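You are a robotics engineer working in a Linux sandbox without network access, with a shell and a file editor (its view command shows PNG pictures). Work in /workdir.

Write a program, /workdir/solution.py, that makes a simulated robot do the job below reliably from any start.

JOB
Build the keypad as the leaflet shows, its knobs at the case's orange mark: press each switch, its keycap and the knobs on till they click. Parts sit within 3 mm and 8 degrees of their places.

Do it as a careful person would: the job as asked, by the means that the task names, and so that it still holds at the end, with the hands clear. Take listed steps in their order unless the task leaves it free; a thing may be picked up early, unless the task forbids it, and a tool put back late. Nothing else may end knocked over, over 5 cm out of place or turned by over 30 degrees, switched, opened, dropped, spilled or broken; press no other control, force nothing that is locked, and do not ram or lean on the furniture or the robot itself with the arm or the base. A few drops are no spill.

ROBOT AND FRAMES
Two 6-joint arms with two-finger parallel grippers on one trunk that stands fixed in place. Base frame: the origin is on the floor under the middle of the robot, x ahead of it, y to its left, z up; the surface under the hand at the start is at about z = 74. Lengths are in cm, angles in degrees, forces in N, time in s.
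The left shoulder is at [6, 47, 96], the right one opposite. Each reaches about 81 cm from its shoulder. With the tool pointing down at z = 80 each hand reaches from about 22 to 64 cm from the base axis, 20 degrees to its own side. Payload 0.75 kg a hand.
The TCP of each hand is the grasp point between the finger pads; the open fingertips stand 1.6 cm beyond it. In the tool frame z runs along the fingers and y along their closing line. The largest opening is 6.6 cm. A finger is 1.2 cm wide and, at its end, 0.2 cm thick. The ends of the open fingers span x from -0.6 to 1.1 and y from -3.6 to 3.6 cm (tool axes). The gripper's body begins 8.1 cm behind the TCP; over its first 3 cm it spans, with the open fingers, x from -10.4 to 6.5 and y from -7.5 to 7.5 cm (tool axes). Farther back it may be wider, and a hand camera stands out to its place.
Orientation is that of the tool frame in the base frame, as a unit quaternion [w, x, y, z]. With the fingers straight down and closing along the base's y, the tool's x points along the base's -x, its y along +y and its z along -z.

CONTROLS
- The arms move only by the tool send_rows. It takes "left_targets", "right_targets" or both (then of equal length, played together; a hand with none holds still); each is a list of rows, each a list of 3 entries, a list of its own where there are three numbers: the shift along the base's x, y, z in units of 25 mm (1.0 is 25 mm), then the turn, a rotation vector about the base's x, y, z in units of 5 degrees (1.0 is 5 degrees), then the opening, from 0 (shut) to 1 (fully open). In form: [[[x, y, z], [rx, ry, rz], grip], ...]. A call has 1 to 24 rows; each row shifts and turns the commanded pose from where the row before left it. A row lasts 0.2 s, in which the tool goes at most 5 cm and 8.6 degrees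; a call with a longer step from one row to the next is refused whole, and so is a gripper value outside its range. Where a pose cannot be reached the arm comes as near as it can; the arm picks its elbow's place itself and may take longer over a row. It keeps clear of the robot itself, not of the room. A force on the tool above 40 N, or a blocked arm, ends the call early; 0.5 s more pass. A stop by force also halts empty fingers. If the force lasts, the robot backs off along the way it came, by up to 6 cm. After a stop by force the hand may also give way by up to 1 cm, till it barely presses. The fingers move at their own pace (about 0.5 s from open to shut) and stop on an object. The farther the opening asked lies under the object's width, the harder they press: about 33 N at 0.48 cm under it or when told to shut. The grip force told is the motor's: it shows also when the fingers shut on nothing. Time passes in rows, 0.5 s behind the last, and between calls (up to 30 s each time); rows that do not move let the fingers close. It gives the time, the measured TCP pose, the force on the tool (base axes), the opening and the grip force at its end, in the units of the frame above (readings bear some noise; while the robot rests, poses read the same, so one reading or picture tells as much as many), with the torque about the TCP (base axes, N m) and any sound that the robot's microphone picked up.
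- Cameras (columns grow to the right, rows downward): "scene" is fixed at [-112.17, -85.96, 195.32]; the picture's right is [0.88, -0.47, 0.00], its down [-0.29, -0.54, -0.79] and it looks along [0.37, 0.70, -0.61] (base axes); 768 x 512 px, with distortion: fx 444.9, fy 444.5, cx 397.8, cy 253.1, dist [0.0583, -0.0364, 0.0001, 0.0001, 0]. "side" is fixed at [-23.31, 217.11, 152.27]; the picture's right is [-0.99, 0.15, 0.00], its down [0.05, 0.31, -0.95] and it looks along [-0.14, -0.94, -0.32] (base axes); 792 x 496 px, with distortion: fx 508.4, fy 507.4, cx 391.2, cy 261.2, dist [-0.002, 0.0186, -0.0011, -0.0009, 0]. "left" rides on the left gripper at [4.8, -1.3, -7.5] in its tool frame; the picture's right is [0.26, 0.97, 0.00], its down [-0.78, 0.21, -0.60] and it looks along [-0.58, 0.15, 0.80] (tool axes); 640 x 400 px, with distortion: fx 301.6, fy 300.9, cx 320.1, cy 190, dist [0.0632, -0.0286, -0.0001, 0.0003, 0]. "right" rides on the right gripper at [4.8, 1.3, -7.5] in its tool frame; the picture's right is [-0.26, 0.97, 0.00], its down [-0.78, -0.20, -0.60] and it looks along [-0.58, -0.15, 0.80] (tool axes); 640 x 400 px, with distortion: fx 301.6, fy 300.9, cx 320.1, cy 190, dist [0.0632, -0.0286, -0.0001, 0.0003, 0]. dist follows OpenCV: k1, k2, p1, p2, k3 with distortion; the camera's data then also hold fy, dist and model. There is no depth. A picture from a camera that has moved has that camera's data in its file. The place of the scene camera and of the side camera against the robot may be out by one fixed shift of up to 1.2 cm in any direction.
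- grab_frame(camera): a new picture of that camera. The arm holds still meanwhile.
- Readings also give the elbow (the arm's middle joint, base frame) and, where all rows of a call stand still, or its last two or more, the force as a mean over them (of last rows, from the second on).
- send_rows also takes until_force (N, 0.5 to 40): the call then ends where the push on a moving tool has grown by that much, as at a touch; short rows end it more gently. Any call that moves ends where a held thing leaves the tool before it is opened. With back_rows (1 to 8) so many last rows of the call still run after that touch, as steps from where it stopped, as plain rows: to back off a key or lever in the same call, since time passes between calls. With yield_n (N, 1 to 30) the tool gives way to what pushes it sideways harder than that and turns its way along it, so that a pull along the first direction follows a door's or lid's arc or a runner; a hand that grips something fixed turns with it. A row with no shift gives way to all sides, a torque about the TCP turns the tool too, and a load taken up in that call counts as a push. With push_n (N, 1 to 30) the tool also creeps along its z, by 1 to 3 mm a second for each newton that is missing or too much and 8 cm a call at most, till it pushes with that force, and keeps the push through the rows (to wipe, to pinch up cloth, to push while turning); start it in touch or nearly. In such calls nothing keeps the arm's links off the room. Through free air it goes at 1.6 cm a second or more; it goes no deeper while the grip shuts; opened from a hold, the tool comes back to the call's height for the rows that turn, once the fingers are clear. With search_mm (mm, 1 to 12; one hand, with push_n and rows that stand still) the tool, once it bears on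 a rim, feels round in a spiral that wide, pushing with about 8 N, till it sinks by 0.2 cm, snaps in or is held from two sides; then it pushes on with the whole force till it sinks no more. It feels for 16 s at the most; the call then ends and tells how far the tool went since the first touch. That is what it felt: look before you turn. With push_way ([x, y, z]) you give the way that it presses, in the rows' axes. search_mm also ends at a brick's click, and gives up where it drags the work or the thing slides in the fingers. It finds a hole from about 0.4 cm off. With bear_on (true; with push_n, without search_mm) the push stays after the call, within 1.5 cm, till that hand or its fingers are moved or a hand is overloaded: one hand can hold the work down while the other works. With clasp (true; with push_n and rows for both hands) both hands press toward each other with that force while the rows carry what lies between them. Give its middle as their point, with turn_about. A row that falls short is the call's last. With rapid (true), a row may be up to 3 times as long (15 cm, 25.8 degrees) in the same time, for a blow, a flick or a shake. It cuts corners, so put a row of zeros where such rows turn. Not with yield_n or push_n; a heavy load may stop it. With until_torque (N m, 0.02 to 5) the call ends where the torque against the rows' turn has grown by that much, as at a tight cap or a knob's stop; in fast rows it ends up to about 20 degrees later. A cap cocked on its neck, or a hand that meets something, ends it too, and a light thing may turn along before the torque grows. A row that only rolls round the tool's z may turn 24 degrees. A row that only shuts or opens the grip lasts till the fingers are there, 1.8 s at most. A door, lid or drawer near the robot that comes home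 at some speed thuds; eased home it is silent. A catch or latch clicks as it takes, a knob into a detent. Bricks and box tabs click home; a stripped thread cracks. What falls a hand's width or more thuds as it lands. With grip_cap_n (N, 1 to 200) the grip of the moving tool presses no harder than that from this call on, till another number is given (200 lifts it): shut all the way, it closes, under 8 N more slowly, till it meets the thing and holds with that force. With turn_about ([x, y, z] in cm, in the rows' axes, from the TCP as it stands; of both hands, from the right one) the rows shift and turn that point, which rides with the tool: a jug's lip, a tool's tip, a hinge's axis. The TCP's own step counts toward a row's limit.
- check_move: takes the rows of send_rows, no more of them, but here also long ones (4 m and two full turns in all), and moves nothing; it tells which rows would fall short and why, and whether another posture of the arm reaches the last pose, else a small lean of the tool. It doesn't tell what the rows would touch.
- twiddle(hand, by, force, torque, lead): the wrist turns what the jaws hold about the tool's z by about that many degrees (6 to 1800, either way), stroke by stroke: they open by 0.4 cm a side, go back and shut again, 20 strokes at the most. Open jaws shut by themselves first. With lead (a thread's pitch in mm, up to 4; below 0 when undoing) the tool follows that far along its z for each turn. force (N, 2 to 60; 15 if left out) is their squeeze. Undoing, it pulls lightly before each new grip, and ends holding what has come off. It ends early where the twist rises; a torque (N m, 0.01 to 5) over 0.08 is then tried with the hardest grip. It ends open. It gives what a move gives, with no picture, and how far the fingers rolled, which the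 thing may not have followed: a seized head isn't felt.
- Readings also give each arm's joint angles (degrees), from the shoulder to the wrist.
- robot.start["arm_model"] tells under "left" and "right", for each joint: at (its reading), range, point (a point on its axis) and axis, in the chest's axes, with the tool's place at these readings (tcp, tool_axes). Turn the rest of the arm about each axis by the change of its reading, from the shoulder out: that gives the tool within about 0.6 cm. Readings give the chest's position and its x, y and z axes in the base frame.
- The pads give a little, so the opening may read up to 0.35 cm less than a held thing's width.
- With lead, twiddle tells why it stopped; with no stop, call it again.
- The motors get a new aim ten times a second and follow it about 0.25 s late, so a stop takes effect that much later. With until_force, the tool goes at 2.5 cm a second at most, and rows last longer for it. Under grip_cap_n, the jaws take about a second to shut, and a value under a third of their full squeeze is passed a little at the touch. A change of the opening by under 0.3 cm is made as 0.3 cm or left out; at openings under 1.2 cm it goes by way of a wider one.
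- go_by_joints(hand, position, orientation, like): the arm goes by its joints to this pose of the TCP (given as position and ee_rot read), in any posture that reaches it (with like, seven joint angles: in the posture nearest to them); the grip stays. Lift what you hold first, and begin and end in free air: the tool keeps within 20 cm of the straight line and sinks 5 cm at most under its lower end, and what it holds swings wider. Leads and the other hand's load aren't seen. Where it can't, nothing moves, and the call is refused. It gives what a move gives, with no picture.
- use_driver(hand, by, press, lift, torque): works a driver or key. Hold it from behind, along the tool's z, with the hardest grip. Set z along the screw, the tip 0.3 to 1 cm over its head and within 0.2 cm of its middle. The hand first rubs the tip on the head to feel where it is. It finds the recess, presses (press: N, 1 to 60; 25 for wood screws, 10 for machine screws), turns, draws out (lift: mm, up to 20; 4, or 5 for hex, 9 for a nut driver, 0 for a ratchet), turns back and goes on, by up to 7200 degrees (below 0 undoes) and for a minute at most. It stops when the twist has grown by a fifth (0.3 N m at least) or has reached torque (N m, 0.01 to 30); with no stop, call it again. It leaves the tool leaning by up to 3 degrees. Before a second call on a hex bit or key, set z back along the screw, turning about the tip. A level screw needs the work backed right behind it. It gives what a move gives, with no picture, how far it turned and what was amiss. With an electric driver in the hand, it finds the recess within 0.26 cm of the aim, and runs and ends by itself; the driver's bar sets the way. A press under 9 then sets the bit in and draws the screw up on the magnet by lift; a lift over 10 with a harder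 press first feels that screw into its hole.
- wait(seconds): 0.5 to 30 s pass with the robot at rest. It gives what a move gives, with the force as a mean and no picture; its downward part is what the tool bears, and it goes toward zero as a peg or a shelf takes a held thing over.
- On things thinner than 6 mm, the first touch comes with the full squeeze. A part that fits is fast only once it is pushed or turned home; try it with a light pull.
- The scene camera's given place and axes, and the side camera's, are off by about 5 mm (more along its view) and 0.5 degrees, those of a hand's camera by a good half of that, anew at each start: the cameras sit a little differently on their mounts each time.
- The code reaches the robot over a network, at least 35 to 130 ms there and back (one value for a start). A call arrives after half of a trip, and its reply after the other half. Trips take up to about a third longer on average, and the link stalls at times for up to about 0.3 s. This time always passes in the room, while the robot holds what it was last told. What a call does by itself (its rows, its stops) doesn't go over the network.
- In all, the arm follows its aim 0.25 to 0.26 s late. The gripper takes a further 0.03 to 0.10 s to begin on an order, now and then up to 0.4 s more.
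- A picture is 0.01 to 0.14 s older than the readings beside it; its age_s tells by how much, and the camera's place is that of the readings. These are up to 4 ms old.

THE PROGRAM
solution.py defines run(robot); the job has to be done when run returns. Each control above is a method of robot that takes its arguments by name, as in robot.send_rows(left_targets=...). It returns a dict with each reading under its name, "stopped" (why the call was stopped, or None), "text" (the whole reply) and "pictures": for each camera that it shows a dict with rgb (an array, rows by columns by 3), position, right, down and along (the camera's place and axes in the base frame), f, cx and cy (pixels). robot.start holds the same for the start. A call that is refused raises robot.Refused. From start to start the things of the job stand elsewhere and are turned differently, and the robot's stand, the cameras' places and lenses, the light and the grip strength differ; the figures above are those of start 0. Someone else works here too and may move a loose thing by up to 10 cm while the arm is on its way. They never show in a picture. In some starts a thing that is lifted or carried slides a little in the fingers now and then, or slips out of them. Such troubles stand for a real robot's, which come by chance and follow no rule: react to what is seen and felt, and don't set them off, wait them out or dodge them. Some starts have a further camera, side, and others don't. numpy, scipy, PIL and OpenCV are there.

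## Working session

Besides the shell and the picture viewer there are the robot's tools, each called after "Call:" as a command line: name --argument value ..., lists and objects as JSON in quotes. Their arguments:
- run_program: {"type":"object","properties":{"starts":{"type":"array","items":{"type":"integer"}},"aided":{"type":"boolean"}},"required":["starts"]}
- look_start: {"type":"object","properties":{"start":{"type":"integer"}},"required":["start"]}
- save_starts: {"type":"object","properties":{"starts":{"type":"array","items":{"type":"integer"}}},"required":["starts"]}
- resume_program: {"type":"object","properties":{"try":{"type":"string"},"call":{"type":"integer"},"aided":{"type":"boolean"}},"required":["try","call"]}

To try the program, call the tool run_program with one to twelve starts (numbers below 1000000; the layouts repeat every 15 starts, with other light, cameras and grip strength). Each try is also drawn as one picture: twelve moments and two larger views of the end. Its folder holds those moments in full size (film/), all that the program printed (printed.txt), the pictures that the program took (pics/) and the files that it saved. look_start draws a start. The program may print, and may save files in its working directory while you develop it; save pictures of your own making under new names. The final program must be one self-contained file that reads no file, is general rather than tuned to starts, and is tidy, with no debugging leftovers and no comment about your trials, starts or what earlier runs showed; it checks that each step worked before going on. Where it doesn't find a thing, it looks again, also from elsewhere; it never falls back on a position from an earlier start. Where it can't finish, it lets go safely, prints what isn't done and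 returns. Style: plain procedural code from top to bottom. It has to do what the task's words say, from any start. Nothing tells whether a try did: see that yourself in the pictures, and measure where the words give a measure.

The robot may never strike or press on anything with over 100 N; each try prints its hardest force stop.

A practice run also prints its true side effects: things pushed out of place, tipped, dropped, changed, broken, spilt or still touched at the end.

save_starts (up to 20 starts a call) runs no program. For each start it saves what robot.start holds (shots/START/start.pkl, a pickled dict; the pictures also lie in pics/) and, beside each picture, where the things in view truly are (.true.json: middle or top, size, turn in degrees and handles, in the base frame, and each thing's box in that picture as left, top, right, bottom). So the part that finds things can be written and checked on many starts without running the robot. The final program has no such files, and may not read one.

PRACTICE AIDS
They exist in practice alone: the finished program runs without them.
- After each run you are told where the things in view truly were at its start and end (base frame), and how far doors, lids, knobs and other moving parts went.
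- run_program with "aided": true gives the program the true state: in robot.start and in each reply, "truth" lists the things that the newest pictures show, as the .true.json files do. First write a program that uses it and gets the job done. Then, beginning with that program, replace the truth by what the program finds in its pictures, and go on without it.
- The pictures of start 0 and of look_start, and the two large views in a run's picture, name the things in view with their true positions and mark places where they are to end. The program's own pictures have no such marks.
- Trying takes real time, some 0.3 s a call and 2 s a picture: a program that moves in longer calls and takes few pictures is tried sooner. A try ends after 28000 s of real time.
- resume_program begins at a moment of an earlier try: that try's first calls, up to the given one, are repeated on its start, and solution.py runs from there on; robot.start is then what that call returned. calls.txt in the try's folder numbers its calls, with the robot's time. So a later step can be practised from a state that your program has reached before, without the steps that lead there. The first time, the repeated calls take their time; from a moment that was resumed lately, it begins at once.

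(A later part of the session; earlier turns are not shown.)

Call:
run_program --starts '[114,115,116,117,118,119,120,121,122,123,124,126]' --aided true

```text
start 114: the program ran to its end; ended at 1253 s after 778 calls; force stops 0; side effects: none; picture: runs/048_start114/film.png
truly, at the start (base frame, cm): keypad case middle [52.0, 4.7, 75.1], turned -131.0 degrees; keypad board middle [41.8, 28.7, 76.7], turned -93.0 degrees; switch plate middle [49.8, 28.3, 76.0], turned -93.0 degrees; red key switch middle [59.5, -25.1, 75.6], turned -90.0 degrees; yellow key switch middle [59.5, -14.3, 75.6], turned -90.0 degrees; green key switch middle [59.5, -28.7, 75.6], turned -90.0 degrees; blue key switch middle [59.5, -17.9, 75.6], turned -90.0 degrees; purple key switch middle [59.5, -21.5, 75.6], turned -90.0 degrees; red keycap middle [37.6, -12.3, 74.5], turned 46.0 degrees; yellow keycap middle [49.2, -22.4, 74.5], turned 158.0 degrees; green keycap middle [53.2, -12.6, 74.5], turned -9.0 degrees; blue keycap middle [43.8, -32.1, 74.5], turned -107.0 degrees; purple keycap middle [46.7, -7.9, 74.5], turned -127.0 degrees; brass knob middle [35.5, -2.7, 74.8], turned -130.0 degrees; brass knob middle [42.5, -12.2, 74.8], turned -166.0 degrees; switch holder middle [59.5, -21.5, 74.4], turned -90.0 degrees
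truly, at the end (base frame, cm): keypad case middle [32.7, -2.4, 75.1], turned -179.0 degrees; keypad board middle [32.7, -2.4, 76.4], turned -179.0 degrees; switch plate middle [32.7, -2.4, 75.9], turned -179.0 degrees; red key switch middle [40.1, -2.3, 76.4], turned -89.0 degrees; yellow key switch middle [37.9, -2.4, 76.4], turned -89.0 degrees; green key switch middle [35.7, -2.4, 76.4], turned -89.0 degrees; blue key switch middle [33.5, -2.4, 76.4], turned 91.0 degrees; purple key switch middle [31.3, -2.4, 76.4], turned 91.0 degrees; red keycap middle [40.1, -2.3, 77.5], turned -180.0 degrees; yellow keycap middle [37.9, -2.4, 77.5], turned -180.0 degrees; green keycap middle [35.7, -2.4, 77.5], turned -89.0 degrees; blue keycap middle [33.5, -2.4, 77.5], turned 90.0 degrees; purple keycap middle [31.3, -2.4, 77.5], turned 0.0 degrees; brass knob middle [28.3, -2.5, 77.2], turned -17.0 degrees; brass knob middle [25.3, -2.5, 77.2], turned -45.0 degrees; plate rest middle [45.8, 28.5, 74.9], turned -93.0 degrees
The keypad is built.
{} 448

start 115: the program ran to its end; ended at 1301 s after 781 calls; force stops 0; side effects: none; picture: runs/048_start115/film.png
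truly, at the start (base frame, cm): keypad case middle [46.3, 3.5, 75.1], turned 147.0 degrees; keypad board middle [52.1, 31.5, 76.7], turned -104.0 degrees; switch plate middle [59.9, 29.7, 76.0], turned -104.0 degrees; red key switch middle [62.5, -23.9, 75.6], turned -89.0 degrees; yellow key switch middle [62.2, -13.1, 75.6], turned -89.0 degrees; green key switch middle [62.5, -27.5, 75.6], turned -89.0 degrees; blue key switch middle [62.3, -16.7, 75.6], turned -89.0 degrees; purple key switch middle [62.4, -20.3, 75.6], turned -89.0 degrees; red keycap middle [56.6, -14.4, 74.5], turned -65.0 degrees; yellow keycap middle [49.5, -18.8, 74.5], turned -26.0 degrees; green keycap middle [47.2, -12.8, 74.5], turned -138.0 degrees; blue keycap middle [45.5, -31.8, 74.5], turned 161.0 degrees; purple keycap middle [51.1, -24.9, 74.5], turned 70.0 degrees; brass knob middle [56.9, -8.3, 74.8], turned -128.0 degrees; brass knob middle [44.9, -22.1, 74.8], turned 122.0 degrees; switch holder middle [62.4, -20.3, 74.4], turned -89.0 degrees
truly, at the end (base frame, cm): keypad case middle [34.2, -1.9, 75.1], turned 135.0 degrees; keypad board middle [34.2, -1.9, 76.4], turned 135.0 degrees; switch plate middle [34.2, -1.9, 75.9], turned 135.0 degrees; gold thumb nut middle [46.0, 65.0, 74.6], turned -90.0 degrees; lithium cell middle [53.8, 62.3, 77.6], turned -90.0 degrees; plate rest middle [56.0, 30.6, 74.9], turned -104.0 degrees; lithium cell middle [53.8, 67.5, 77.6], turned -90.0 degrees; lithium cell middle [59.2, 62.3, 77.6], turned -90.0 degrees; cell block middle [56.5, 67.5, 74.8], turned -90.0 degrees; lithium cell middle [59.2, 67.5, 77.6], turned -90.0 degrees; lithium cell middle [53.8, 72.7, 77.6], turned -90.0 degrees; lithium cell middle [59.2, 72.7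, 77.6], turned -90.0 degrees; switch holder middle [62.2, -20.4, 74.4], turned -88.0 degrees
The keypad is built.
{} 423

start 116: the program ran to its end; ended at 1347 s after 805 calls; force stops 0; side effects: none; picture: runs/048_start116/film.png
truly, at the start (base frame, cm): keypad case middle [52.7, 14.5, 75.1], turned 165.0 degrees; keypad board middle [40.2, 35.2, 76.7], turned -96.0 degrees; switch plate middle [48.2, 34.3, 76.0], turned -96.0 degrees; red key switch middle [60.2, -22.4, 75.6], turned -86.0 degrees; yellow key switch middle [59.6, -11.6, 75.6], turned -86.0 degrees; green key switch middle [60.5, -26.0, 75.6], turned -86.0 degrees; blue key switch middle [59.8, -15.2, 75.6], turned -86.0 degrees; purple key switch middle [60.0, -18.8, 75.6], turned -86.0 degrees; red keycap middle [37.5, -6.9, 74.5], turned -173.0 degrees; yellow keycap middle [46.9, -19.7, 74.5], turned 107.0 degrees; green keycap middle [55.1, 5.8, 74.5], turned 128.0 degrees; blue keycap middle [61.9, -31.8, 74.5], turned 113.0 degrees; purple keycap middle [51.9, -5.2, 74.5], turned 107.0 degrees; brass knob middle [40.2, 1.7, 74.8], turned -9.0 degrees; brass knob middle [41.2, -14.3, 74.8], turned -11.0 degrees; switch holder middle [60.0, -18.8, 74.4], turned -86.0 degrees
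truly, at the end (base frame, cm): keypad case middle [29.5, 4.1, 75.1], turned -100.0 degrees; keypad board middle [29.5, 4.1, 76.4], turned -100.0 degrees; switch plate middle [29.5, 4.1, 75.9], turned -100.0 degrees; red key switch middle [30.7, 11.4, 76.4], turned -9.0 degrees; yellow key switch middle [30.4, 9.2, 76.4], turned -10.0 degrees; green key switch middle [30.0, 7.0, 76.4], turned -10.0 degrees; blue key switch middle [29.6, 4.8, 76.4], turned -10.0 degrees; purple key switch middle [29.3, 2.7, 76.4], turned -10.0 degrees; red keycap middle [30.7, 11.4, 77.5], turned -10.0 degrees; yellow keycap middle [30.4, 9.2, 77.5], turned 80.0 degrees; green keycap middle [30.0, 7.0, 77.5], turned -101.0 degrees; blue keycap middle [29.6, 4.8, 77.5], turned 170.0 degrees; purple keycap middle [29.3, 2.7, 77.5], turned 170.0 degrees; brass knob middle [28.2, -3.2, 77.2], turned -79.0 degrees; brass knob middle [28.7, -0.3, 77.2], turned 54.0 degrees; plate rest middle [44.2, 34.7, 74.9], turned -96.0 degrees
The keypad is built.
{} 428

start 117: the program ran to its end; ended at 1471 s after 916 calls; force stops 0; side effects: none; picture: runs/048_start117/film.png
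truly, at the start (base frame, cm): keypad case middle [43.1, -1.0, 75.1], turned -7.0 degrees; keypad board middle [51.2, 21.1, 76.7], turned -100.0 degrees; switch plate middle [59.0, 19.8, 76.0], turned -100.0 degrees; red key switch middle [62.5, -24.2, 75.6], turned -97.0 degrees; yellow key switch middle [63.9, -13.5, 75.6], turned -97.0 degrees; green key switch middle [62.1, -27.8, 75.6], turned -97.0 degrees; blue key switch middle [63.4, -17.1, 75.6], turned -97.0 degrees; purple key switch middle [63.0, -20.6, 75.6], turned -97.0 degrees; red keycap middle [44.8, -25.1, 74.5], turned 114.0 degrees; yellow keycap middle [55.5, -21.1, 74.5], turned 42.0 degrees; green keycap middle [57.1, -8.1, 74.5], turned -134.0 degrees; blue keycap middle [56.3, -28.2, 74.5], turned 95.0 degrees; purple keycap middle [54.6, -14.2, 74.5], turned 3.0 degrees; brass knob middle [46.5, -18.8, 74.8], turned -127.0 degrees; brass knob middle [39.3, -22.6, 74.8], turned 84.0 degrees; switch holder middle [63.0, -20.6, 74.4], turned -97.0 degrees
truly, at the end (base frame, cm): keypad case middle [34.7, -4.2, 75.1], turned -41.0 degrees; keypad board middle [34.7, -4.1, 76.4], turned -41.0 degrees; switch plate middle [34.7, -4.1, 75.9], turned -41.0 degrees; red key switch middle [29.1, 0.7, 76.4], turned 50.0 degrees; yellow key switch middle [30.8, -0.7, 76.4], turned 50.0 degrees; green key switch middle [32.4, -2.2, 76.4], turned -130.0 degrees; blue key switch middle [34.1, -3.6, 76.4], turned 49.0 degrees; purple key switch middle [35.8, -5.0, 76.4], turned -130.0 degrees; red keycap middle [29.1, 0.7, 77.5], turned 50.0 degrees; yellow keycap middle [30.8, -0.7, 77.5], turned 140.0 degrees; green keycap middle [32.4, -2.2, 77.5], turned -41.0 degrees; blue keycap middle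 [34.1, -3.6, 77.5], turned -131.0 degrees; purple keycap middle [35.8, -5.0, 77.5], turned -40.0 degrees; brass knob middle [40.3, -8.9, 77.2], turned -3.0 degrees; brass knob middle [38.1, -7.0, 77.2], turned -2.0 degrees; lithium cell middle [53.8, 57.3, 77.6], turned -90.0 degrees
A step failed: the plate doesn't go in
The keypad is built.
{"the plate doesn't go in": 1} 458

start 118: the program ran to its end; ended at 1530 s after 919 calls; force stops 0; side effects: none; picture: runs/048_start118/film.png
truly, at the start (base frame, cm): keypad case middle [48.1, 13.2, 75.1], turned -157.0 degrees; keypad board middle [52.1, 35.1, 76.7], turned -83.0 degrees; switch plate middle [60.1, 36.0, 76.0], turned -83.0 degrees; red key switch middle [63.7, -23.3, 75.6], turned -80.0 degrees; green key switch middle [64.4, -26.8, 75.6], turned -80.0 degrees; purple key switch middle [63.1, -19.8, 75.6], turned -80.0 degrees; red keycap middle [46.5, -14.9, 74.5], turned -161.0 degrees; yellow keycap middle [51.8, -22.6, 74.5], turned 94.0 degrees; green keycap middle [57.1, 1.1, 74.5], turned 81.0 degrees; purple keycap middle [56.5, -21.1, 74.5], turned -105.0 degrees; brass knob middle [40.1, -3.2, 74.8], turned 64.0 degrees; brass knob middle [36.1, -16.6, 74.8], turned 66.0 degrees; switch holder middle [63.1, -19.8, 74.4], turned -80.0 degrees; plate rest middle [56.1, 35.6, 74.9], turned -83.0 degrees
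truly, at the end (base frame, cm): keypad case middle [29.7, -1.8, 75.1], turned -86.0 degrees; keypad board middle [29.7, -1.8, 76.4], turned -86.0 degrees; switch plate middle [29.7, -1.8, 75.9], turned -86.0 degrees; green key switch middle [29.5, 1.2, 76.4], turned 4.0 degrees; blue key switch middle [29.6, -1.0, 76.4], turned 4.0 degrees; purple key switch middle [29.7, -3.2, 76.4], turned -178.0 degrees; red keycap middle [29.2, 5.6, 77.5], turned -177.0 degrees; yellow keycap middle [29.3, 3.4, 77.5], turned -177.0 degrees; green keycap middle [29.5, 1.2, 77.5], turned 94.0 degrees; blue keycap middle [29.6, -1.0, 77.5], turned 4.0 degrees; brass knob middle [30.1, -9.2, 77.2], turned 83.0 degrees; brass knob middle [29.9, -6.2, 77.2], turned 112.0 degrees; plate rest middle [56.0, 35.5, 74.9], turned -83.0 degrees; gold thumb nut middle [46.0, 70.0, 74.6], turned -90.0 degrees; lithium cell middle [53.8, 67.3, 77.6], turned -90.0 degrees; lithium cell middle [59.2, 67.3, 77.6], turned -90.0 degrees
A step failed: the yellow cap isn't where it was
The keypad is built.
{"the yellow cap isn't where it was": 1} 443

start 119: the program ran to its end; ended at 1198 s after 741 calls; force stops 0; side effects: none; picture: runs/048_start119/film.png
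truly, at the start (base frame, cm): keypad case middle [50.3, 6.9, 75.1], turned -4.0 degrees; keypad board middle [49.5, 37.1, 76.7], turned -101.0 degrees; switch plate middle [57.4, 35.6, 76.0], turned -101.0 degrees; red key switch middle [58.7, -23.5, 75.6], turned -80.0 degrees; yellow key switch middle [56.9, -12.8, 75.6], turned -80.0 degrees; green key switch middle [59.3, -27.0, 75.6], turned -80.0 degrees; blue key switch middle [57.5, -16.4, 75.6], turned -80.0 degrees; purple key switch middle [58.1, -19.9, 75.6], turned -80.0 degrees; red keycap middle [43.3, -2.7, 74.5], turned -167.0 degrees; yellow keycap middle [43.8, -24.5, 74.5], turned 1.0 degrees; green keycap middle [52.7, -3.9, 74.5], turned 38.0 degrees; blue keycap middle [62.2, -35.4, 74.5], turned 27.0 degrees; purple keycap middle [50.2, -18.8, 74.5], turned 77.0 degrees; brass knob middle [49.5, -13.9, 74.8], turned 172.0 degrees; brass knob middle [40.9, -9.1, 74.8], turned 175.0 degrees; switch holder middle [58.1, -19.9, 74.4], turned -80.0 degrees
truly, at the end (base frame, cm): keypad case middle [30.8, 0.7, 75.1], turned 92.0 degrees; keypad board middle [30.8, 0.7, 76.4], turned 92.0 degrees; switch plate middle [30.8, 0.7, 75.9], turned 92.0 degrees; red keycap middle [31.0, -6.7, 77.5], turned 92.0 degrees; yellow keycap middle [31.0, -4.5, 77.5], turned 92.0 degrees; green keycap middle [30.9, -2.3, 77.5], turned 92.0 degrees; purple keycap middle [30.8, 2.1, 77.5], turned 91.0 degrees; brass knob middle [30.7, 5.1, 77.2], turned -157.0 degrees; brass knob middle [30.6, 8.1, 77.2], turned 147.0 degrees; plate rest middle [53.4, 36.4, 74.9], turned -101.0 degrees; gold thumb nut middle [46.0, 70.0, 74.6], turned -90.0 degrees; lithium cell middle [53.8, 67.3, 77.6], turned -90.0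 degrees; lithium cell middle [59.2, 67.3, 77.6], turned -90.0 degrees; lithium cell middle [53.8, 72.5, 77.6], turned -90.0 degrees; switch holder middle [57.9, -20.1, 74.4], turned -81.0 degrees; cell block middle [56.5, 72.5, 74.8], turned -90.0 degrees
The keypad is built.
{} 410

start 120: the program ran to its end; ended at 1309 s after 802 calls; force stops 0; side effects: none; picture: runs/048_start120/film.png
truly, at the start (base frame, cm): keypad case middle [50.3, 6.7, 75.1], turned -123.0 degrees; keypad board middle [42.5, 31.4, 76.7], turned -112.0 degrees; switch plate middle [50.0, 28.4, 76.0], turned -112.0 degrees; red key switch middle [60.4, -20.0, 75.6], turned -95.0 degrees; yellow key switch middle [61.3, -9.3, 75.6], turned -95.0 degrees; green key switch middle [60.1, -23.6, 75.6], turned -95.0 degrees; blue key switch middle [61.0, -12.9, 75.6], turned -95.0 degrees; purple key switch middle [60.7, -16.4, 75.6], turned -95.0 degrees; red keycap middle [47.4, -10.3, 74.5], turned 129.0 degrees; yellow keycap middle [51.5, -11.9, 74.5], turned 167.0 degrees; green keycap middle [53.9, -6.9, 74.5], turned -24.0 degrees; blue keycap middle [54.3, -23.0, 74.5], turned 54.0 degrees; purple keycap middle [45.8, -17.0, 74.5], turned -3.0 degrees; brass knob middle [34.6, -15.3, 74.8], turned -86.0 degrees; brass knob middle [36.2, -21.8, 74.8], turned -85.0 degrees; switch holder middle [60.7, -16.4, 74.4], turned -95.0 degrees
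truly, at the end (base frame, cm): keypad case middle [32.9, -2.1, 75.1], turned -40.0 degrees; keypad board middle [32.8, -2.1, 76.4], turned -40.0 degrees; switch plate middle [32.8, -2.1, 75.9], turned -40.0 degrees; red key switch middle [27.2, 2.6, 76.4], turned 50.0 degrees; yellow key switch middle [28.9, 1.2, 76.4], turned 49.0 degrees; green key switch middle [30.5, -0.2, 76.4], turned 52.0 degrees; blue key switch middle [32.2, -1.6, 76.4], turned 50.0 degrees; purple key switch middle [33.9, -3.0, 76.4], turned 50.0 degrees; red keycap middle [27.2, 2.6, 77.5], turned -130.0 degrees; yellow keycap middle [28.9, 1.2, 77.5], turned -130.0 degrees; green keycap middle [30.5, -0.2, 77.5], turned 50.0 degrees; blue keycap middle [32.2, -1.6, 77.5], turned 140.0 degrees; purple keycap middle [33.9, -3.0, 77.5], turned 140.0 degrees; brass knob middle [38.5, -6.8, 77.2], turned 16.0 degrees; brass knob middle [36.2, -4.9, 77.2], turned -169.0 degrees; plate rest middle [46.2, 29.9, 74.9], turned -112.0 degrees
The keypad is built.
{} 415

start 121: the program ran to its end; ended at 1256 s after 757 calls; force stops 0; side effects: none; picture: runs/048_start121/film.png
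truly, at the start (base frame, cm): keypad case middle [55.5, 2.9, 75.1], turned -140.0 degrees; keypad board middle [56.4, 24.7, 76.7], turned -84.0 degrees; switch plate middle [64.3, 25.5, 76.0], turned -84.0 degrees; red key switch middle [57.1, -30.3, 75.6], turned -102.0 degrees; green key switch middle [56.4, -33.8, 75.6], turned -102.0 degrees; blue key switch middle [58.6, -23.2, 75.6], turned -102.0 degrees; purple key switch middle [57.9, -26.7, 75.6], turned -102.0 degrees; yellow keycap middle [45.5, -19.6, 74.5], turned -68.0 degrees; green keycap middle [52.5, -10.1, 74.5], turned -111.0 degrees; blue keycap middle [36.3, -33.1, 74.5], turned 96.0 degrees; purple keycap middle [42.7, -25.4, 74.5], turned -96.0 degrees; brass knob middle [47.1, -26.3, 74.8], turned 28.0 degrees; switch holder middle [57.9, -26.7, 74.4], turned -102.0 degrees; plate rest middle [60.4, 25.1, 74.9], turned -84.0 degrees
truly, at the end (base frame, cm): keypad case middle [35.1, -6.5, 75.1], turned -45.0 degrees; keypad board middle [35.1, -6.5, 76.4], turned -45.0 degrees; switch plate middle [35.1, -6.5, 75.9], turned -45.0 degrees; brass knob middle [38.3, -9.6, 77.2], turned -148.0 degrees; gold thumb nut middle [46.0, 65.0, 74.6], turned -90.0 degrees; lithium cell middle [53.8, 62.3, 77.6], turned -90.0 degrees; lithium cell middle [53.8, 67.5, 77.6], turned -90.0 degrees; switch holder middle [57.6, -27.1, 74.4], turned -101.0 degrees; lithium cell middle [59.2, 62.3, 77.6], turned -90.0 degrees; plate rest middle [60.4, 25.1, 74.9], turned -84.0 degrees; cell block middle [56.5, 67.5, 74.8], turned -90.0 degrees; lithium cell middle [59.2, 67.5, 77.6], turned -90.0 degrees; lithium cell middle [53.8, 72.7, 77.6], turned -90.0 degrees; lithium cell middle [59.2, 72.7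, 77.6], turned -90.0 degrees
The keypad is built.
{} 424

start 122: the program ran to its end; ended at 1267 s after 797 calls; force stops 0; side effects: none; picture: runs/048_start122/film.png
truly, at the start (base frame, cm): keypad case middle [45.5, 9.4, 75.1], turned 164.0 degrees; keypad board middle [39.2, 29.9, 76.7], turned -117.0 degrees; switch plate middle [46.3, 26.3, 76.0], turned -117.0 degrees; red key switch middle [62.4, -20.8, 75.6], turned -83.0 degrees; yellow key switch middle [61.2, -10.1, 75.6], turned -83.0 degrees; green key switch middle [62.8, -24.4, 75.6], turned -83.0 degrees; blue key switch middle [61.6, -13.7, 75.6], turned -83.0 degrees; purple key switch middle [62.0, -17.3, 75.6], turned -83.0 degrees; red keycap middle [46.4, -10.8, 74.5], turned 117.0 degrees; yellow keycap middle [40.6, -14.3, 74.5], turned 93.0 degrees; green keycap middle [55.0, -1.7, 74.5], turned 137.0 degrees; blue keycap middle [53.4, -34.9, 74.5], turned 6.0 degrees; purple keycap middle [52.7, -18.2, 74.5], turned -65.0 degrees; brass knob middle [47.4, -5.9, 74.8], turned -122.0 degrees; brass knob middle [29.5, -14.1, 74.8], turned 138.0 degrees; plate rest middle [42.8, 28.1, 74.9], turned -117.0 degrees
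truly, at the end (base frame, cm): keypad case middle [31.5, 0.3, 75.1], turned 131.0 degrees; keypad board middle [31.5, 0.4, 76.4], turned 131.0 degrees; switch plate middle [31.5, 0.3, 75.9], turned 131.0 degrees; red key switch middle [36.3, -5.3, 76.4], turned -139.0 degrees; yellow key switch middle [34.9, -3.6, 76.4], turned 41.0 degrees; green key switch middle [33.4, -1.9, 76.4], turned 41.0 degrees; blue key switch middle [32.0, -0.3, 76.4], turned 41.0 degrees; purple key switch middle [30.6, 1.4, 76.4], turned 41.0 degrees; red keycap middle [36.3, -5.3, 77.5], turned 131.0 degrees; yellow keycap middle [34.9, -3.6, 77.5], turned 40.0 degrees; green keycap middle [33.4, -1.9, 77.5], turned -50.0 degrees; blue keycap middle [32.0, -0.3, 77.5], turned 41.0 degrees; purple keycap middle [30.6, 1.4, 77.5], turned -49.0 degrees; brass knob middle [26.7, 6.0, 77.2], turned -51.0 degrees; brass knob middle [28.6, 3.7, 77.2], turned 45.0 degrees; plate rest middle [42.8, 28.1, 74.9], turned -117.0 degrees
The keypad is built.
{} 450

start 123: the program ran to its end; ended at 1353 s after 859 calls; force stops 0; side effects: none; picture: runs/048_start123/film.png
truly, at the start (base frame, cm): keypad case middle [50.0, 12.3, 75.1], turned -28.0 degrees; keypad board middle [36.4, 30.2, 76.7], turned -56.0 degrees; switch plate middle [43.0, 34.8, 76.0], turned -56.0 degrees; red key switch middle [60.2, -20.8, 75.6], turned -93.0 degrees; yellow key switch middle [60.7, -10.0, 75.6], turned -93.0 degrees; green key switch middle [60.0, -24.4, 75.6], turned -93.0 degrees; blue key switch middle [60.5, -13.6, 75.6], turned -93.0 degrees; purple key switch middle [60.4, -17.2, 75.6], turned -93.0 degrees; red keycap middle [47.4, -9.7, 74.5], turned 98.0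 degrees; yellow keycap middle [44.8, -21.3, 74.5], turned 103.0 degrees; green keycap middle [58.2, 0.3, 74.5], turned 110.0 degrees; blue keycap middle [47.1, -16.8, 74.5], turned -82.0 degrees; purple keycap middle [39.8, -19.3, 74.5], turned -73.0 degrees; brass knob middle [47.2, -4.1, 74.8], turned -9.0 degrees; brass knob middle [38.9, -4.3, 74.8], turned -19.0 degrees; plate rest middle [39.7, 32.5, 74.9], turned -56.0 degrees
truly, at the end (base frame, cm): keypad case middle [30.5, -3.4, 75.1], turned 68.0 degrees; keypad board middle [30.5, -3.4, 76.4], turned 68.0 degrees; switch plate middle [30.5, -3.4, 75.9], turned 68.0 degrees; blue key switch middle [30.2, -4.2, 76.4], turned 158.0 degrees; purple key switch middle [31.1, -2.1, 76.4], turned 158.0 degrees; red keycap middle [27.7, -10.3, 77.5], turned -22.0 degrees; yellow keycap middle [28.6, -8.2, 77.5], turned 158.0 degrees; green keycap middle [29.4, -6.2, 77.5], turned -22.0 degrees; brass knob middle [33.4, 3.4, 77.2], turned 13.0 degrees; brass knob middle [32.2, 0.6, 77.2], turned 153.0 degrees; plate rest middle [39.7, 32.5, 74.9], turned -56.0 degrees; gold thumb nut middle [46.0, 70.0, 74.6], turned -90.0 degrees; lithium cell middle [53.8, 67.3, 77.6], turned -90.0 degrees; lithium cell middle [59.2, 67.3, 77.6], turned -90.0 degrees; lithium cell middle [53.8, 72.5, 77.6], turned -90.0 degrees; cell block middle [56.5, 72.5, 74.8], turned -90.0 degrees
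The keypad is built.
{} 425

start 124: the program ran to its end; ended at 3101 s after 1914 calls; force stops 0; side effects: pack nut tipped; pack nut was pushed out of place; picture: runs/048_start124/film.png
truly, at the start (base frame, cm): keypad case middle [53.2, 1.1, 75.1], turned -19.0 degrees; keypad board middle [48.3, 23.0, 76.7], turned -123.0 degrees; switch plate middle [55.0, 18.7, 76.0], turned -123.0 degrees; red key switch middle [59.7, -30.2, 75.6], turned -117.0 degrees; yellow key switch middle [64.5, -20.5, 75.6], turned -117.0 degrees; green key switch middle [58.1, -33.4, 75.6], turned -117.0 degrees; blue key switch middle [62.9, -23.8, 75.6], turned -117.0 degrees; purple key switch middle [61.3, -27.0, 75.6], turned -117.0 degrees; red keycap middle [48.5, -16.0, 74.5], turned -86.0 degrees; yellow keycap middle [35.3, -28.2, 74.5], turned 108.0 degrees; green keycap middle [48.0, -9.1, 74.5], turned 176.0 degrees; blue keycap middle [41.8, -38.0, 74.5], turned -159.0 degrees; purple keycap middle [43.2, -31.1, 74.5], turned -116.0 degrees; brass knob middle [48.4, -22.3, 74.8], turned -107.0 degrees; brass knob middle [41.7, -26.6, 74.8], turned -143.0 degrees; plate rest middle [51.6, 20.8, 74.9], turned -123.0 degrees
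truly, at the end (base frame, cm): keypad case middle [35.3, 1.8, 75.1], turned -35.0 degrees; keypad board middle [35.3, 1.8, 76.4], turned -35.0 degrees; switch plate middle [35.3, 1.8, 75.9], turned -35.0 degrees; red key switch middle [29.2, 6.0, 76.4], turned -125.0 degrees; yellow key switch middle [31.0, 4.7, 76.4], turned -35.0 degrees; green key switch middle [32.8, 3.5, 76.4], turned 55.0 degrees; blue key switch middle [34.6, 2.2, 76.4], turned -35.0 degrees; purple key switch middle [36.5, 1.0, 76.4], turned -35.0 degrees; red keycap middle [29.2, 6.0, 77.5], turned -35.0 degrees; yellow keycap middle [31.0, 4.7, 77.5], turned 55.0 degrees; green keycap middle [32.8, 3.5, 77.5], turned -125.0 degrees; blue keycap middle [34.6, 2.2, 77.5], turned 145.0 degrees; purple keycap middle [36.5, 1.0, 77.5], turned 145.0 degrees; brass knob middle [38.9, -0.7, 77.2], turned -158.0 degrees; brass knob middle [41.7, -26.6, 74.8], turned -143.0 degrees; gold thumb nut middle [43.7, 30.4, 75.1], turned -32.0 degrees
A step failed: the right hand can't reach that far
A step failed: the yellow switch doesn't go in
A step failed: the right hand can't reach that far
A step failed: stopped in row 18 (right hand): the held thing left the tool; the commanded pose is now the measured one
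A step failed: the outer knob isn't where it was
A step failed: the outer knob isn't where it was
A step failed: the outer knob isn't where it was
A step failed: the outer knob isn't where it was
A step failed: the outer knob isn't where it was
A step failed: the outer knob isn't where it was
A step failed: the outer knob isn't where it was
A step failed: the outer knob isn't where it was
Not built in: outer knob
{"the right hand can't reach that far": 2, "the yellow switch doesn't go in": 1, 'stopped in row 18 (right hand): the held': 1, "the outer knob isn't where it was": 8} 533

start 126: the program ran to its end; ended at 1484 s after 838 calls; force stops 0; side effects: none; picture: runs/048_start126/film.png
truly, at the start (base frame, cm): keypad case middle [46.5, 6.2, 75.1], turned -163.0 degrees; keypad board middle [56.0, 30.6, 76.7], turned -78.0 degrees; switch plate middle [63.8, 32.3, 76.0], turned -78.0 degrees; yellow key switch middle [62.9, -7.2, 75.6], turned -81.0 degrees; green key switch middle [65.1, -21.5, 75.6], turned -81.0 degrees; red keycap middle [37.6, -2.6, 74.5], turned -147.0 degrees; yellow keycap middle [58.4, -22.3, 74.5], turned -105.0 degrees; green keycap middle [42.8, -5.6, 74.5], turned 73.0 degrees; blue keycap middle [47.4, -34.5, 74.5], turned -75.0 degrees; purple keycap middle [46.9, -11.0, 74.5], turned 8.0 degrees; brass knob middle [29.9, -2.7, 74.8], turned -69.0 degrees; brass knob middle [55.9, -6.7, 74.8], turned -114.0 degrees; switch holder middle [64.0, -14.4, 74.4], turned -81.0 degrees; plate rest middle [59.9, 31.4, 74.9], turned -78.0 degrees
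truly, at the end (base frame, cm): keypad case middle [29.3, 12.4, 75.1], turned 104.0 degrees; keypad board middle [29.4, 12.4, 76.4], turned 104.0 degrees; switch plate middle [29.4, 12.4, 75.9], turned 104.0 degrees; purple key switch middle [29.0, 13.7, 76.4], turned 13.0 degrees; red keycap middle [31.1, 5.2, 77.5], turned -77.0 degrees; yellow keycap middle [30.6, 7.3, 77.5], turned 13.0 degrees; green keycap middle [30.1, 9.4, 77.5], turned -167.0 degrees; blue keycap middle [29.5, 11.6, 77.5], turned 103.0 degrees; purple keycap middle [29.0, 13.7, 77.5], turned 13.0 degrees; brass knob middle [27.6, 19.5, 77.2], turned 125.0 degrees; brass knob middle [28.3, 16.6, 77.2], turned 43.0 degrees; gold thumb nut middle [46.0, 70.0, 74.6], turned -90.0 degrees; lithium cell middle [53.8, 67.3, 77.6], turned -90.0 degrees; plate rest middle [59.9, 31.4, 74.9], turned -78.0 degrees; lithium cell middle [59.2, 67.3, 77.6], turned -90.0 degrees; lithium cell middle [53.8, 72.5, 77.6], turned -90.0 degrees
The keypad is built.
{} 421
```

```bash
cd /workdir && cat p3.py && python nt.py 048_start124/ 'found|TROUBLE|knob|candidate|examined' | cut -c1-170 | head -90
```

```text
# ---------------------------------------------------------------- coloured spots and calibration

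HUES = {"red": (2, 9), "yellow": (50, 14.5), "green": (132, 22), "blue": (222, 16), "purple": (272, 20)}
SPOT_HEIGHTS = {"cap": 74.55, "knob": 74.8, "switch": 75.68, "square": 75.98}
BENCH = np.array([[22, -48], [68, 54]])


def on_plane(origins, directions, height):
    return origins + directions * ((height - origins[..., 2]) / directions[..., 2])[..., None]


def spots_in(view, upright=True):
    """The coloured blobs of a part's size that a view shows whole. A part that isn't upright may show less colour."""
    least_area, least_size, least_filled, least_slope = (60, 1.15, 0.8, 0.5) if upright else (20, 0.6, 0, 0.3)
    image = cv2.GaussianBlur(view["image"], (0, 0), 1)
    hue, saturation, value = np.moveaxis(cv2.cvtColor(image, cv2.COLOR_RGB2HSV), 2, 0)
    eye, spots = eye_of(view), []
    for colour, (middle, width) in HUES.items():
        mask = (abs((hue - middle + 180) % 360 - 180) < width) & (saturation > 0.27) & (saturation * value > 0.13)
        for outline in cv2.findContours(mask.astype(np.uint8), cv2.RETR_EXTERNAL, cv2.CHAIN_APPROX_NONE)[0]:
            hull = cv2.convexHull(outline)
            moments = cv2.moments(hull)
            if moments["m00"] < least_area or not is_clear(view, outline[:, 0]).all():
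                continue
            pixel = np.array([moments["m10"], moments["m01"]]) / moments["m00"]
            ray = rays(view, pixel)[0]
            ray /= norm(ray)
            way = eye[:3, :3] @ ray
            distance = (eye[2, 3] - TABLE - 1.2) / max(-way[2], 0.01)
            size = np.sqrt(moments["m00"] * ray[2] ** 3) * distance / view["lens"]["f"]
            filled = cv2.contourArea(outline) / moments["m00"]
            if -way[2] < least_slope or not least_size < size < 2.8 or filled < least_filled:
                continue
            rim, around = (sample(image, pixel + k * (outline - pixel))[:, 0] for k in (0.75, 1.3))
            spots.append({"view": view, "ray": ray, "colour": colour, "distance": distance,
                          "hue": np.percentile(cv2.cvtColor(rim[None], cv2.COLOR_RGB2HSV)[..., 0], 30),
                          "around": np.percentile(around.mean(1), 40)})
    return spots


def sight_lines(spots):
    eyes = {id(spot["view"]): spot["view"] for spot in spots}
    eyes = {key: eye_of(view) for key, view in eyes.items()}
    eyes = np.array([eyes[id(spot["view"])] for spot in spots])
    return eyes[:, :3, 3], np.einsum("nij,nj->ni", eyes[:, :3, :3], [spot["ray"] for spot in spots])


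def is_brass(spots):
    """Brass is redder than the yellow cap."""
    return spots[0]["colour"] == "yellow" and np.median([spot["hue"] for spot in spots]) < 43


def kind_of(spots):
    """Switches are told by the dark holder that they stand on."""
    return "switch" if np.median([spot["around"] for spot in spots]) < 0.52 else "knob" if is_brass(spots) else "cap"


def board_among(landmarks):
    """The landmarks that lie in a row as the board's squares do, and the board's pose."""
    best, best_pose = [], None
    for first, last in itertools.permutations(landmarks, 2):
        way = last["position"] - first["position"]
        apart = KEY_X[last["colour"]] - KEY_X[first["colour"]]
        if apart > 0 and abs(norm(way[:2]) - apart) < 0.5:
            pose = level([*first["position"][:2], REST_TOP], degrees(np.arctan2(way[1], way[0])))
            pose = pose @ frame([-KEY_X[first["colour"]], 0, 0])
            row = [mark for mark in landmarks
                   if norm(apply(inv(pose), mark["position"])[:2] - [KEY_X[mark["colour"]], 0]) < 0.5]
            if len(row) > max(len(best), 2):
                best, best_pose = row, pose
    return best, best_pose


def landmarks_from(spots, radius, margin=0):
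    """Groups the spots that different views show of the same thing, on the bench or within a margin of it."""
    if not spots:
        return []
    origins, ways = sight_lines(spots)
    places = on_plane(origins, ways, np.array([SPOT_HEIGHTS[kind_of([spot])] for spot in spots]))[:, :2]
    colours, distances = (np.array([spot[key] for spot in spots]) for key in ("colour", "distance"))
    apart = norm(places[:, None] - places, axis=2) + 99 * (colours[:, None] != colours)
    free, landmarks = np.all((places > BENCH[0] - margin) & (places < BENCH[1] + margin), 1), []
    while free.any():
        seed = (free * (np.maximum(radius - apart, 0) @ free)).argmax()
        near = [i for i in np.argsort(-apart[seed]) if free[i] and apart[seed, i] < radius]
        members = list({id(spots[i]["view"]): i for i in near}.values())
        free[members] = False
        group = [spots[i] for i in members]
        kind = kind_of(group)
        hits = on_plane(origins[members], ways[members], SPOT_HEIGHTS[kind])
        position = np.average(hits, 0, (ways[members, 2] / distances[members]) ** 2)
        landmarks.append({"kind": kind, "colour": str(colours[seed]), "position": position, "spots": group})
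    for mark in board_among(landmarks)[0]:
        mark["kind"], mark["position"][2] = "square", SPOT_HEIGHTS["square"]
    return landmarks


def landmarks_in(views, radius):
    return landmarks_from([spot for view in views for spot in spots_in(view)], radius)


def calibrate(spots):
    """Finds the joints' reading errors and the cameras' lean that make all views agree on the landmarks."""
    doubt = np.tile(np.r_[radians([0.5, 0.5, 0.5, 2, 2, 1.5, 0.2, 0.2, 0.2]), 0.2, 0.1, 0.1, 0.7, 0.7, 0.3], 2)

    def adopt(values):
        for state, own in zip(HANDS.values(), np.split(values * doubt, 2)):
            state.update(offsets=own[:6], camera=frame(turn=own[6:9]) @ state["mount"], shift=own[9:12], base=own[12:])

    def misses(values, used, owners, heights):
        adopt(values[:30])
        origins, ways = sight_lines(used)
        toward = np.c_[values[30:].reshape(-1, 2), heights][owners] - origins
        angles = (toward / norm(toward, axis=1, keepdims=True) - ways) / 0.004
        return np.r_[(angles / (1 + (angles ** 2).sum(1, keepdims=True)) ** 0.3).ravel(), values[:30]]

    values = np.zeros(30)
    for radius in (3.0, 1.5, 0.8):
        landmarks = [mark for mark in landmarks_from(spots, radius) if len(mark["spots"]) > 1]
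        if len(landmarks) < 3:
            raise Trouble("too few parts are in sight")
        used = [spot for mark in landmarks for spot in mark["spots"]]
        owners = [i for i, mark in enumerate(landmarks) for _ in mark["spots"]]
        positions = np.array([mark["position"] for mark in landmarks])
        values = least_squares(misses, np.r_[values[:30], positions[:, :2].ravel()], ftol=1e-3, max_nfev=25,
                               args=(used, owners, positions[:, 2])).x
        adopt(values[:30])


#3 c88 fit inner knob True n=96 sup=0.94 moved=[-0.07 -0.01 -0.00] yaw=-0.01 tilt=0.00
#18 c88 found [outer knob] 
#29 c133 fit inner knob True n=96 sup=0.96 moved=[0.01 0.04 -0.00] yaw=-0.01 tilt=0.00
#33 c133 candidate yellow 4 at=[41.60 -27.37 74.55]
#34 c148 examined outer knob 0.74 3 at=[41.73 -27.22 74.01] tilt=0.00 yaw=-4.67 lift=-0.07
#35 c148 found [] 
#73 c305 TROUBLE the right hand can't reach that far 
#77 c337 examined red switch 0.90 3 at=[35.92 -15.08 74.23] tilt=0.00 yaw=-0.00 lift=-0.03
#117 c463 TROUBLE the yellow switch doesn't go in 
#121 c495 examined yellow switch 0.87 3 at=[29.81 -21.15 74.26] tilt=0.00 yaw=30.00 lift=-0.06
#162 c638 TROUBLE the right hand can't reach that far 
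#166 c670 examined blue switch 0.91 3 at=[32.78 -18.22 74.24] tilt=0.00 yaw=-0.00 lift=-0.04
#174 c693 TROUBLE stopped in row 18 (right hand): the held thing left the tool; the commanded pose is now the measured one 
#181 c740 fit inner knob True n=96 sup=0.92 moved=[-0.01 0.01 -0.00] yaw=-0.01 tilt=0.00
#182 c740 fit outer knob True n=96 sup=0.83 moved=[0.07 -0.10 -0.00] yaw=-0.01 tilt=0.00
#184 c740 candidate blue 5 at=[39.95 -8.10 74.55]
#185 c754 examined blue switch 0.71 3 at=[39.39 -7.51 75.04] tilt=97.00 yaw=-46.17 lift=-0.17
#186 c754 found [] 
#196 c804 examined blue switch 0.88 3 at=[36.19 -9.14 74.30] tilt=20.00 yaw=120.00 lift=-0.06
#300 c1106 begin inner knob 
#301 c1106 plan inner knob 0.43 right 
#302 c1111 fit inner knob True n=96 sup=0.97 moved=[0.04 -0.01 0.00] yaw=-0.01 tilt=0.00
#304 c1118 grip inner knob width=1.87 lean=0.00
#305 c1120 held inner knob n=49 sup=1.00 d=[0.01 -0.01 0.05 -0.03 0.85 -0.01] tilt=0.28
#306 c1126 held inner knob n=49 sup=1.00 d=[0.01 0.00 0.01 -0.13 0.32 0.00] tilt=0.77
#312 c1143 home inner knob n=96 sup=0.93 d=[-0.06 -0.02 -0.04 -0.00 -0.05 0.00] far=0.07
#313 c1143 begin outer knob 
#314 c1143 plan outer knob 0.47 right 
#315 c1148 fit outer knob False n=72 sup=0.50 moved=[-0.08 0.06 0.00] yaw=-0.01 tilt=0.00
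#316 c1148 TROUBLE the outer knob isn't where it was 
#318 c1197 candidate yellow 4 at=[41.71 -27.31 74.80]
#319 c1212 examined outer knob 0.73 3 at=[41.71 -27.27 74.06] tilt=0.00 yaw=-4.67 lift=-0.12
#320 c1212 found [] 
#321 c1212 plan outer knob 0.47 right 
#322 c1217 fit outer knob False n=72 sup=0.51 moved=[-0.01 0.01 0.00] yaw=-0.01 tilt=0.00
#323 c1217 TROUBLE the outer knob isn't where it was 
#325 c1266 candidate yellow 3 at=[47.49 17.95 74.80]
#326 c1281 candidate yellow 2 at=[41.73 -27.75 74.80]
#327 c1296 examined outer knob 0.73 3 at=[41.74 -27.26 74.08] tilt=0.00 yaw=-4.67 lift=-0.14
#328 c1296 found [] 
#329 c1296 plan outer knob 0.43 right 
#330 c1301 fit outer knob False n=72 sup=0.50 moved=[-0.03 0.04 0.00] yaw=-0.01 tilt=0.00
#331 c1301 TROUBLE the outer knob isn't where it was 
#333 c1350 candidate yellow 6 at=[41.71 -27.06 74.80]
#334 c1365 examined outer knob 0.73 3 at=[41.73 -27.26 74.03] tilt=0.00 yaw=-7.00 lift=-0.09
#335 c1365 found [] 
#336 c1365 plan outer knob 0.50 right 
#337 c1370 fit outer knob False n=72 sup=0.44 moved=[-0.02 0.03 0.00] yaw=-0.01 tilt=0.00
#338 c1370 TROUBLE the outer knob isn't where it was 
#340 c1419 candidate yellow 4 at=[47.17 59.03 74.80]
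#341 c1434 examined outer knob 0.61 3 at=[47.20 59.48 75.38] tilt=180.00 yaw=60.00 lift=0.16
#342 c1434 found [] 
#343 c1434 aside outer knob 58.65 left at=[44.62 29.35 75.44] tilt=110.00 yaw=60.00
#344 c1439 fit outer knob True n=120 sup=0.62 moved=[0.07 -0.24 0.00] yaw=-0.01 tilt=0.00
#347 c1452 grip outer knob width=1.94 lean=-36.00
#348 c1454 held outer knob n=85 sup=0.42 d=[-0.08 0.03 0.05 -0.08 0.78 0.01] tilt=179.37
#349 c1461 held outer knob n=86 sup=0.48 d=[-0.08 0.03 0.05 0.09 1.08 0.01] tilt=111.65
#352 c1484 examined outer knob 0.41 3 at=[44.38 29.63 73.89] tilt=0.00 yaw=-2.33 lift=0.05
#354 c1528 candidate yellow 3 at=[44.47 29.70 74.80]
#355 c1543 examined outer knob 0.40 3 at=[44.98 30.13 75.06] tilt=90.00 yaw=-137.33 lift=-0.08
#356 c1543 candidate yellow 3 at=[41.83 -27.28 74.80]
#357 c1559 examined outer knob 0.73 3 at=[41.72 -27.25 74.03] tilt=0.00 yaw=-7.00 lift=-0.09
#358 c1559 found [] 
#359 c1559 plan outer knob 0.49 right 
#360 c1564 fit outer knob False n=72 sup=0.47 moved=[0.02 0.06 0.00] yaw=-0.01 tilt=0.00
#361 c1564 TROUBLE the outer knob isn't where it was 
#363 c1613 candidate yellow 4 at=[44.44 29.74 74.80]
#364 c1628 examined outer knob 0.41 3 at=[44.98 30.15 75.07] tilt=90.00 yaw=-137.33 lift=-0.10
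#365 c1628 candidate yellow 4 at=[41.70 -27.31 74.80]
#366 c1644 examined outer knob 0.73 3 at=[41.73 -27.27 74.04] tilt=0.00 yaw=-7.00 lift=-0.10
#367 c1644 found [] 
#368 c1644 plan outer knob 0.48 right 
#369 c1649 fit outer knob False n=72 sup=0.54 moved=[-0.02 0.00 0.00] yaw=-0.01 tilt=0.00
#370 c1649 TROUBLE the outer knob isn't where it was 
#372 c1698 candidate yellow 4 at=[44.47 29.70 74.80]
#373 c1713 examined outer knob 0.40 3 at=[44.40 29.65 73.94] tilt=0.00 yaw=-0.00 lift=0.00
#374 c1713 candidate yellow 3 at=[48.04 18.83 74.80]
#375 c1729 candidate yellow 1 at=[59.08 23.12 74.80]
#376 c1743 candidate yellow 1 at=[52.35 24.71 74.80]
#377 c1758 candidate yellow 1 at=[41.75 -27.33 74.80]
#378 c1774 examined outer knob 0.73 3 at=[41.71 -27.23 74.02] tilt=0.00 yaw=-2.33 lift=-0.08
#379 c1774 found [] 
#380 c1774 plan outer knob 0.43 right 
#381 c1779 fit outer knob False n=72 sup=0.56 moved=[0.05 0.08 0.00] yaw=-0.01 tilt=0.00
#382 c1779 TROUBLE the outer knob isn't where it was 
#384 c1828 candidate yellow 5 at=[41.74 -27.29 74.80]
#385 c1843 examined outer knob 0.73 3 at=[41.73 -27.25 74.04] tilt=0.00 yaw=-7.00 lift=-0.10
#386 c1843 found [] 
#387 c1843 plan outer knob 0.52 right 
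#388 c1848 fit outer knob False n=72 sup=0.56 moved=[-0.02 0.00 0.00] yaw=-0.01 tilt=0.00
```

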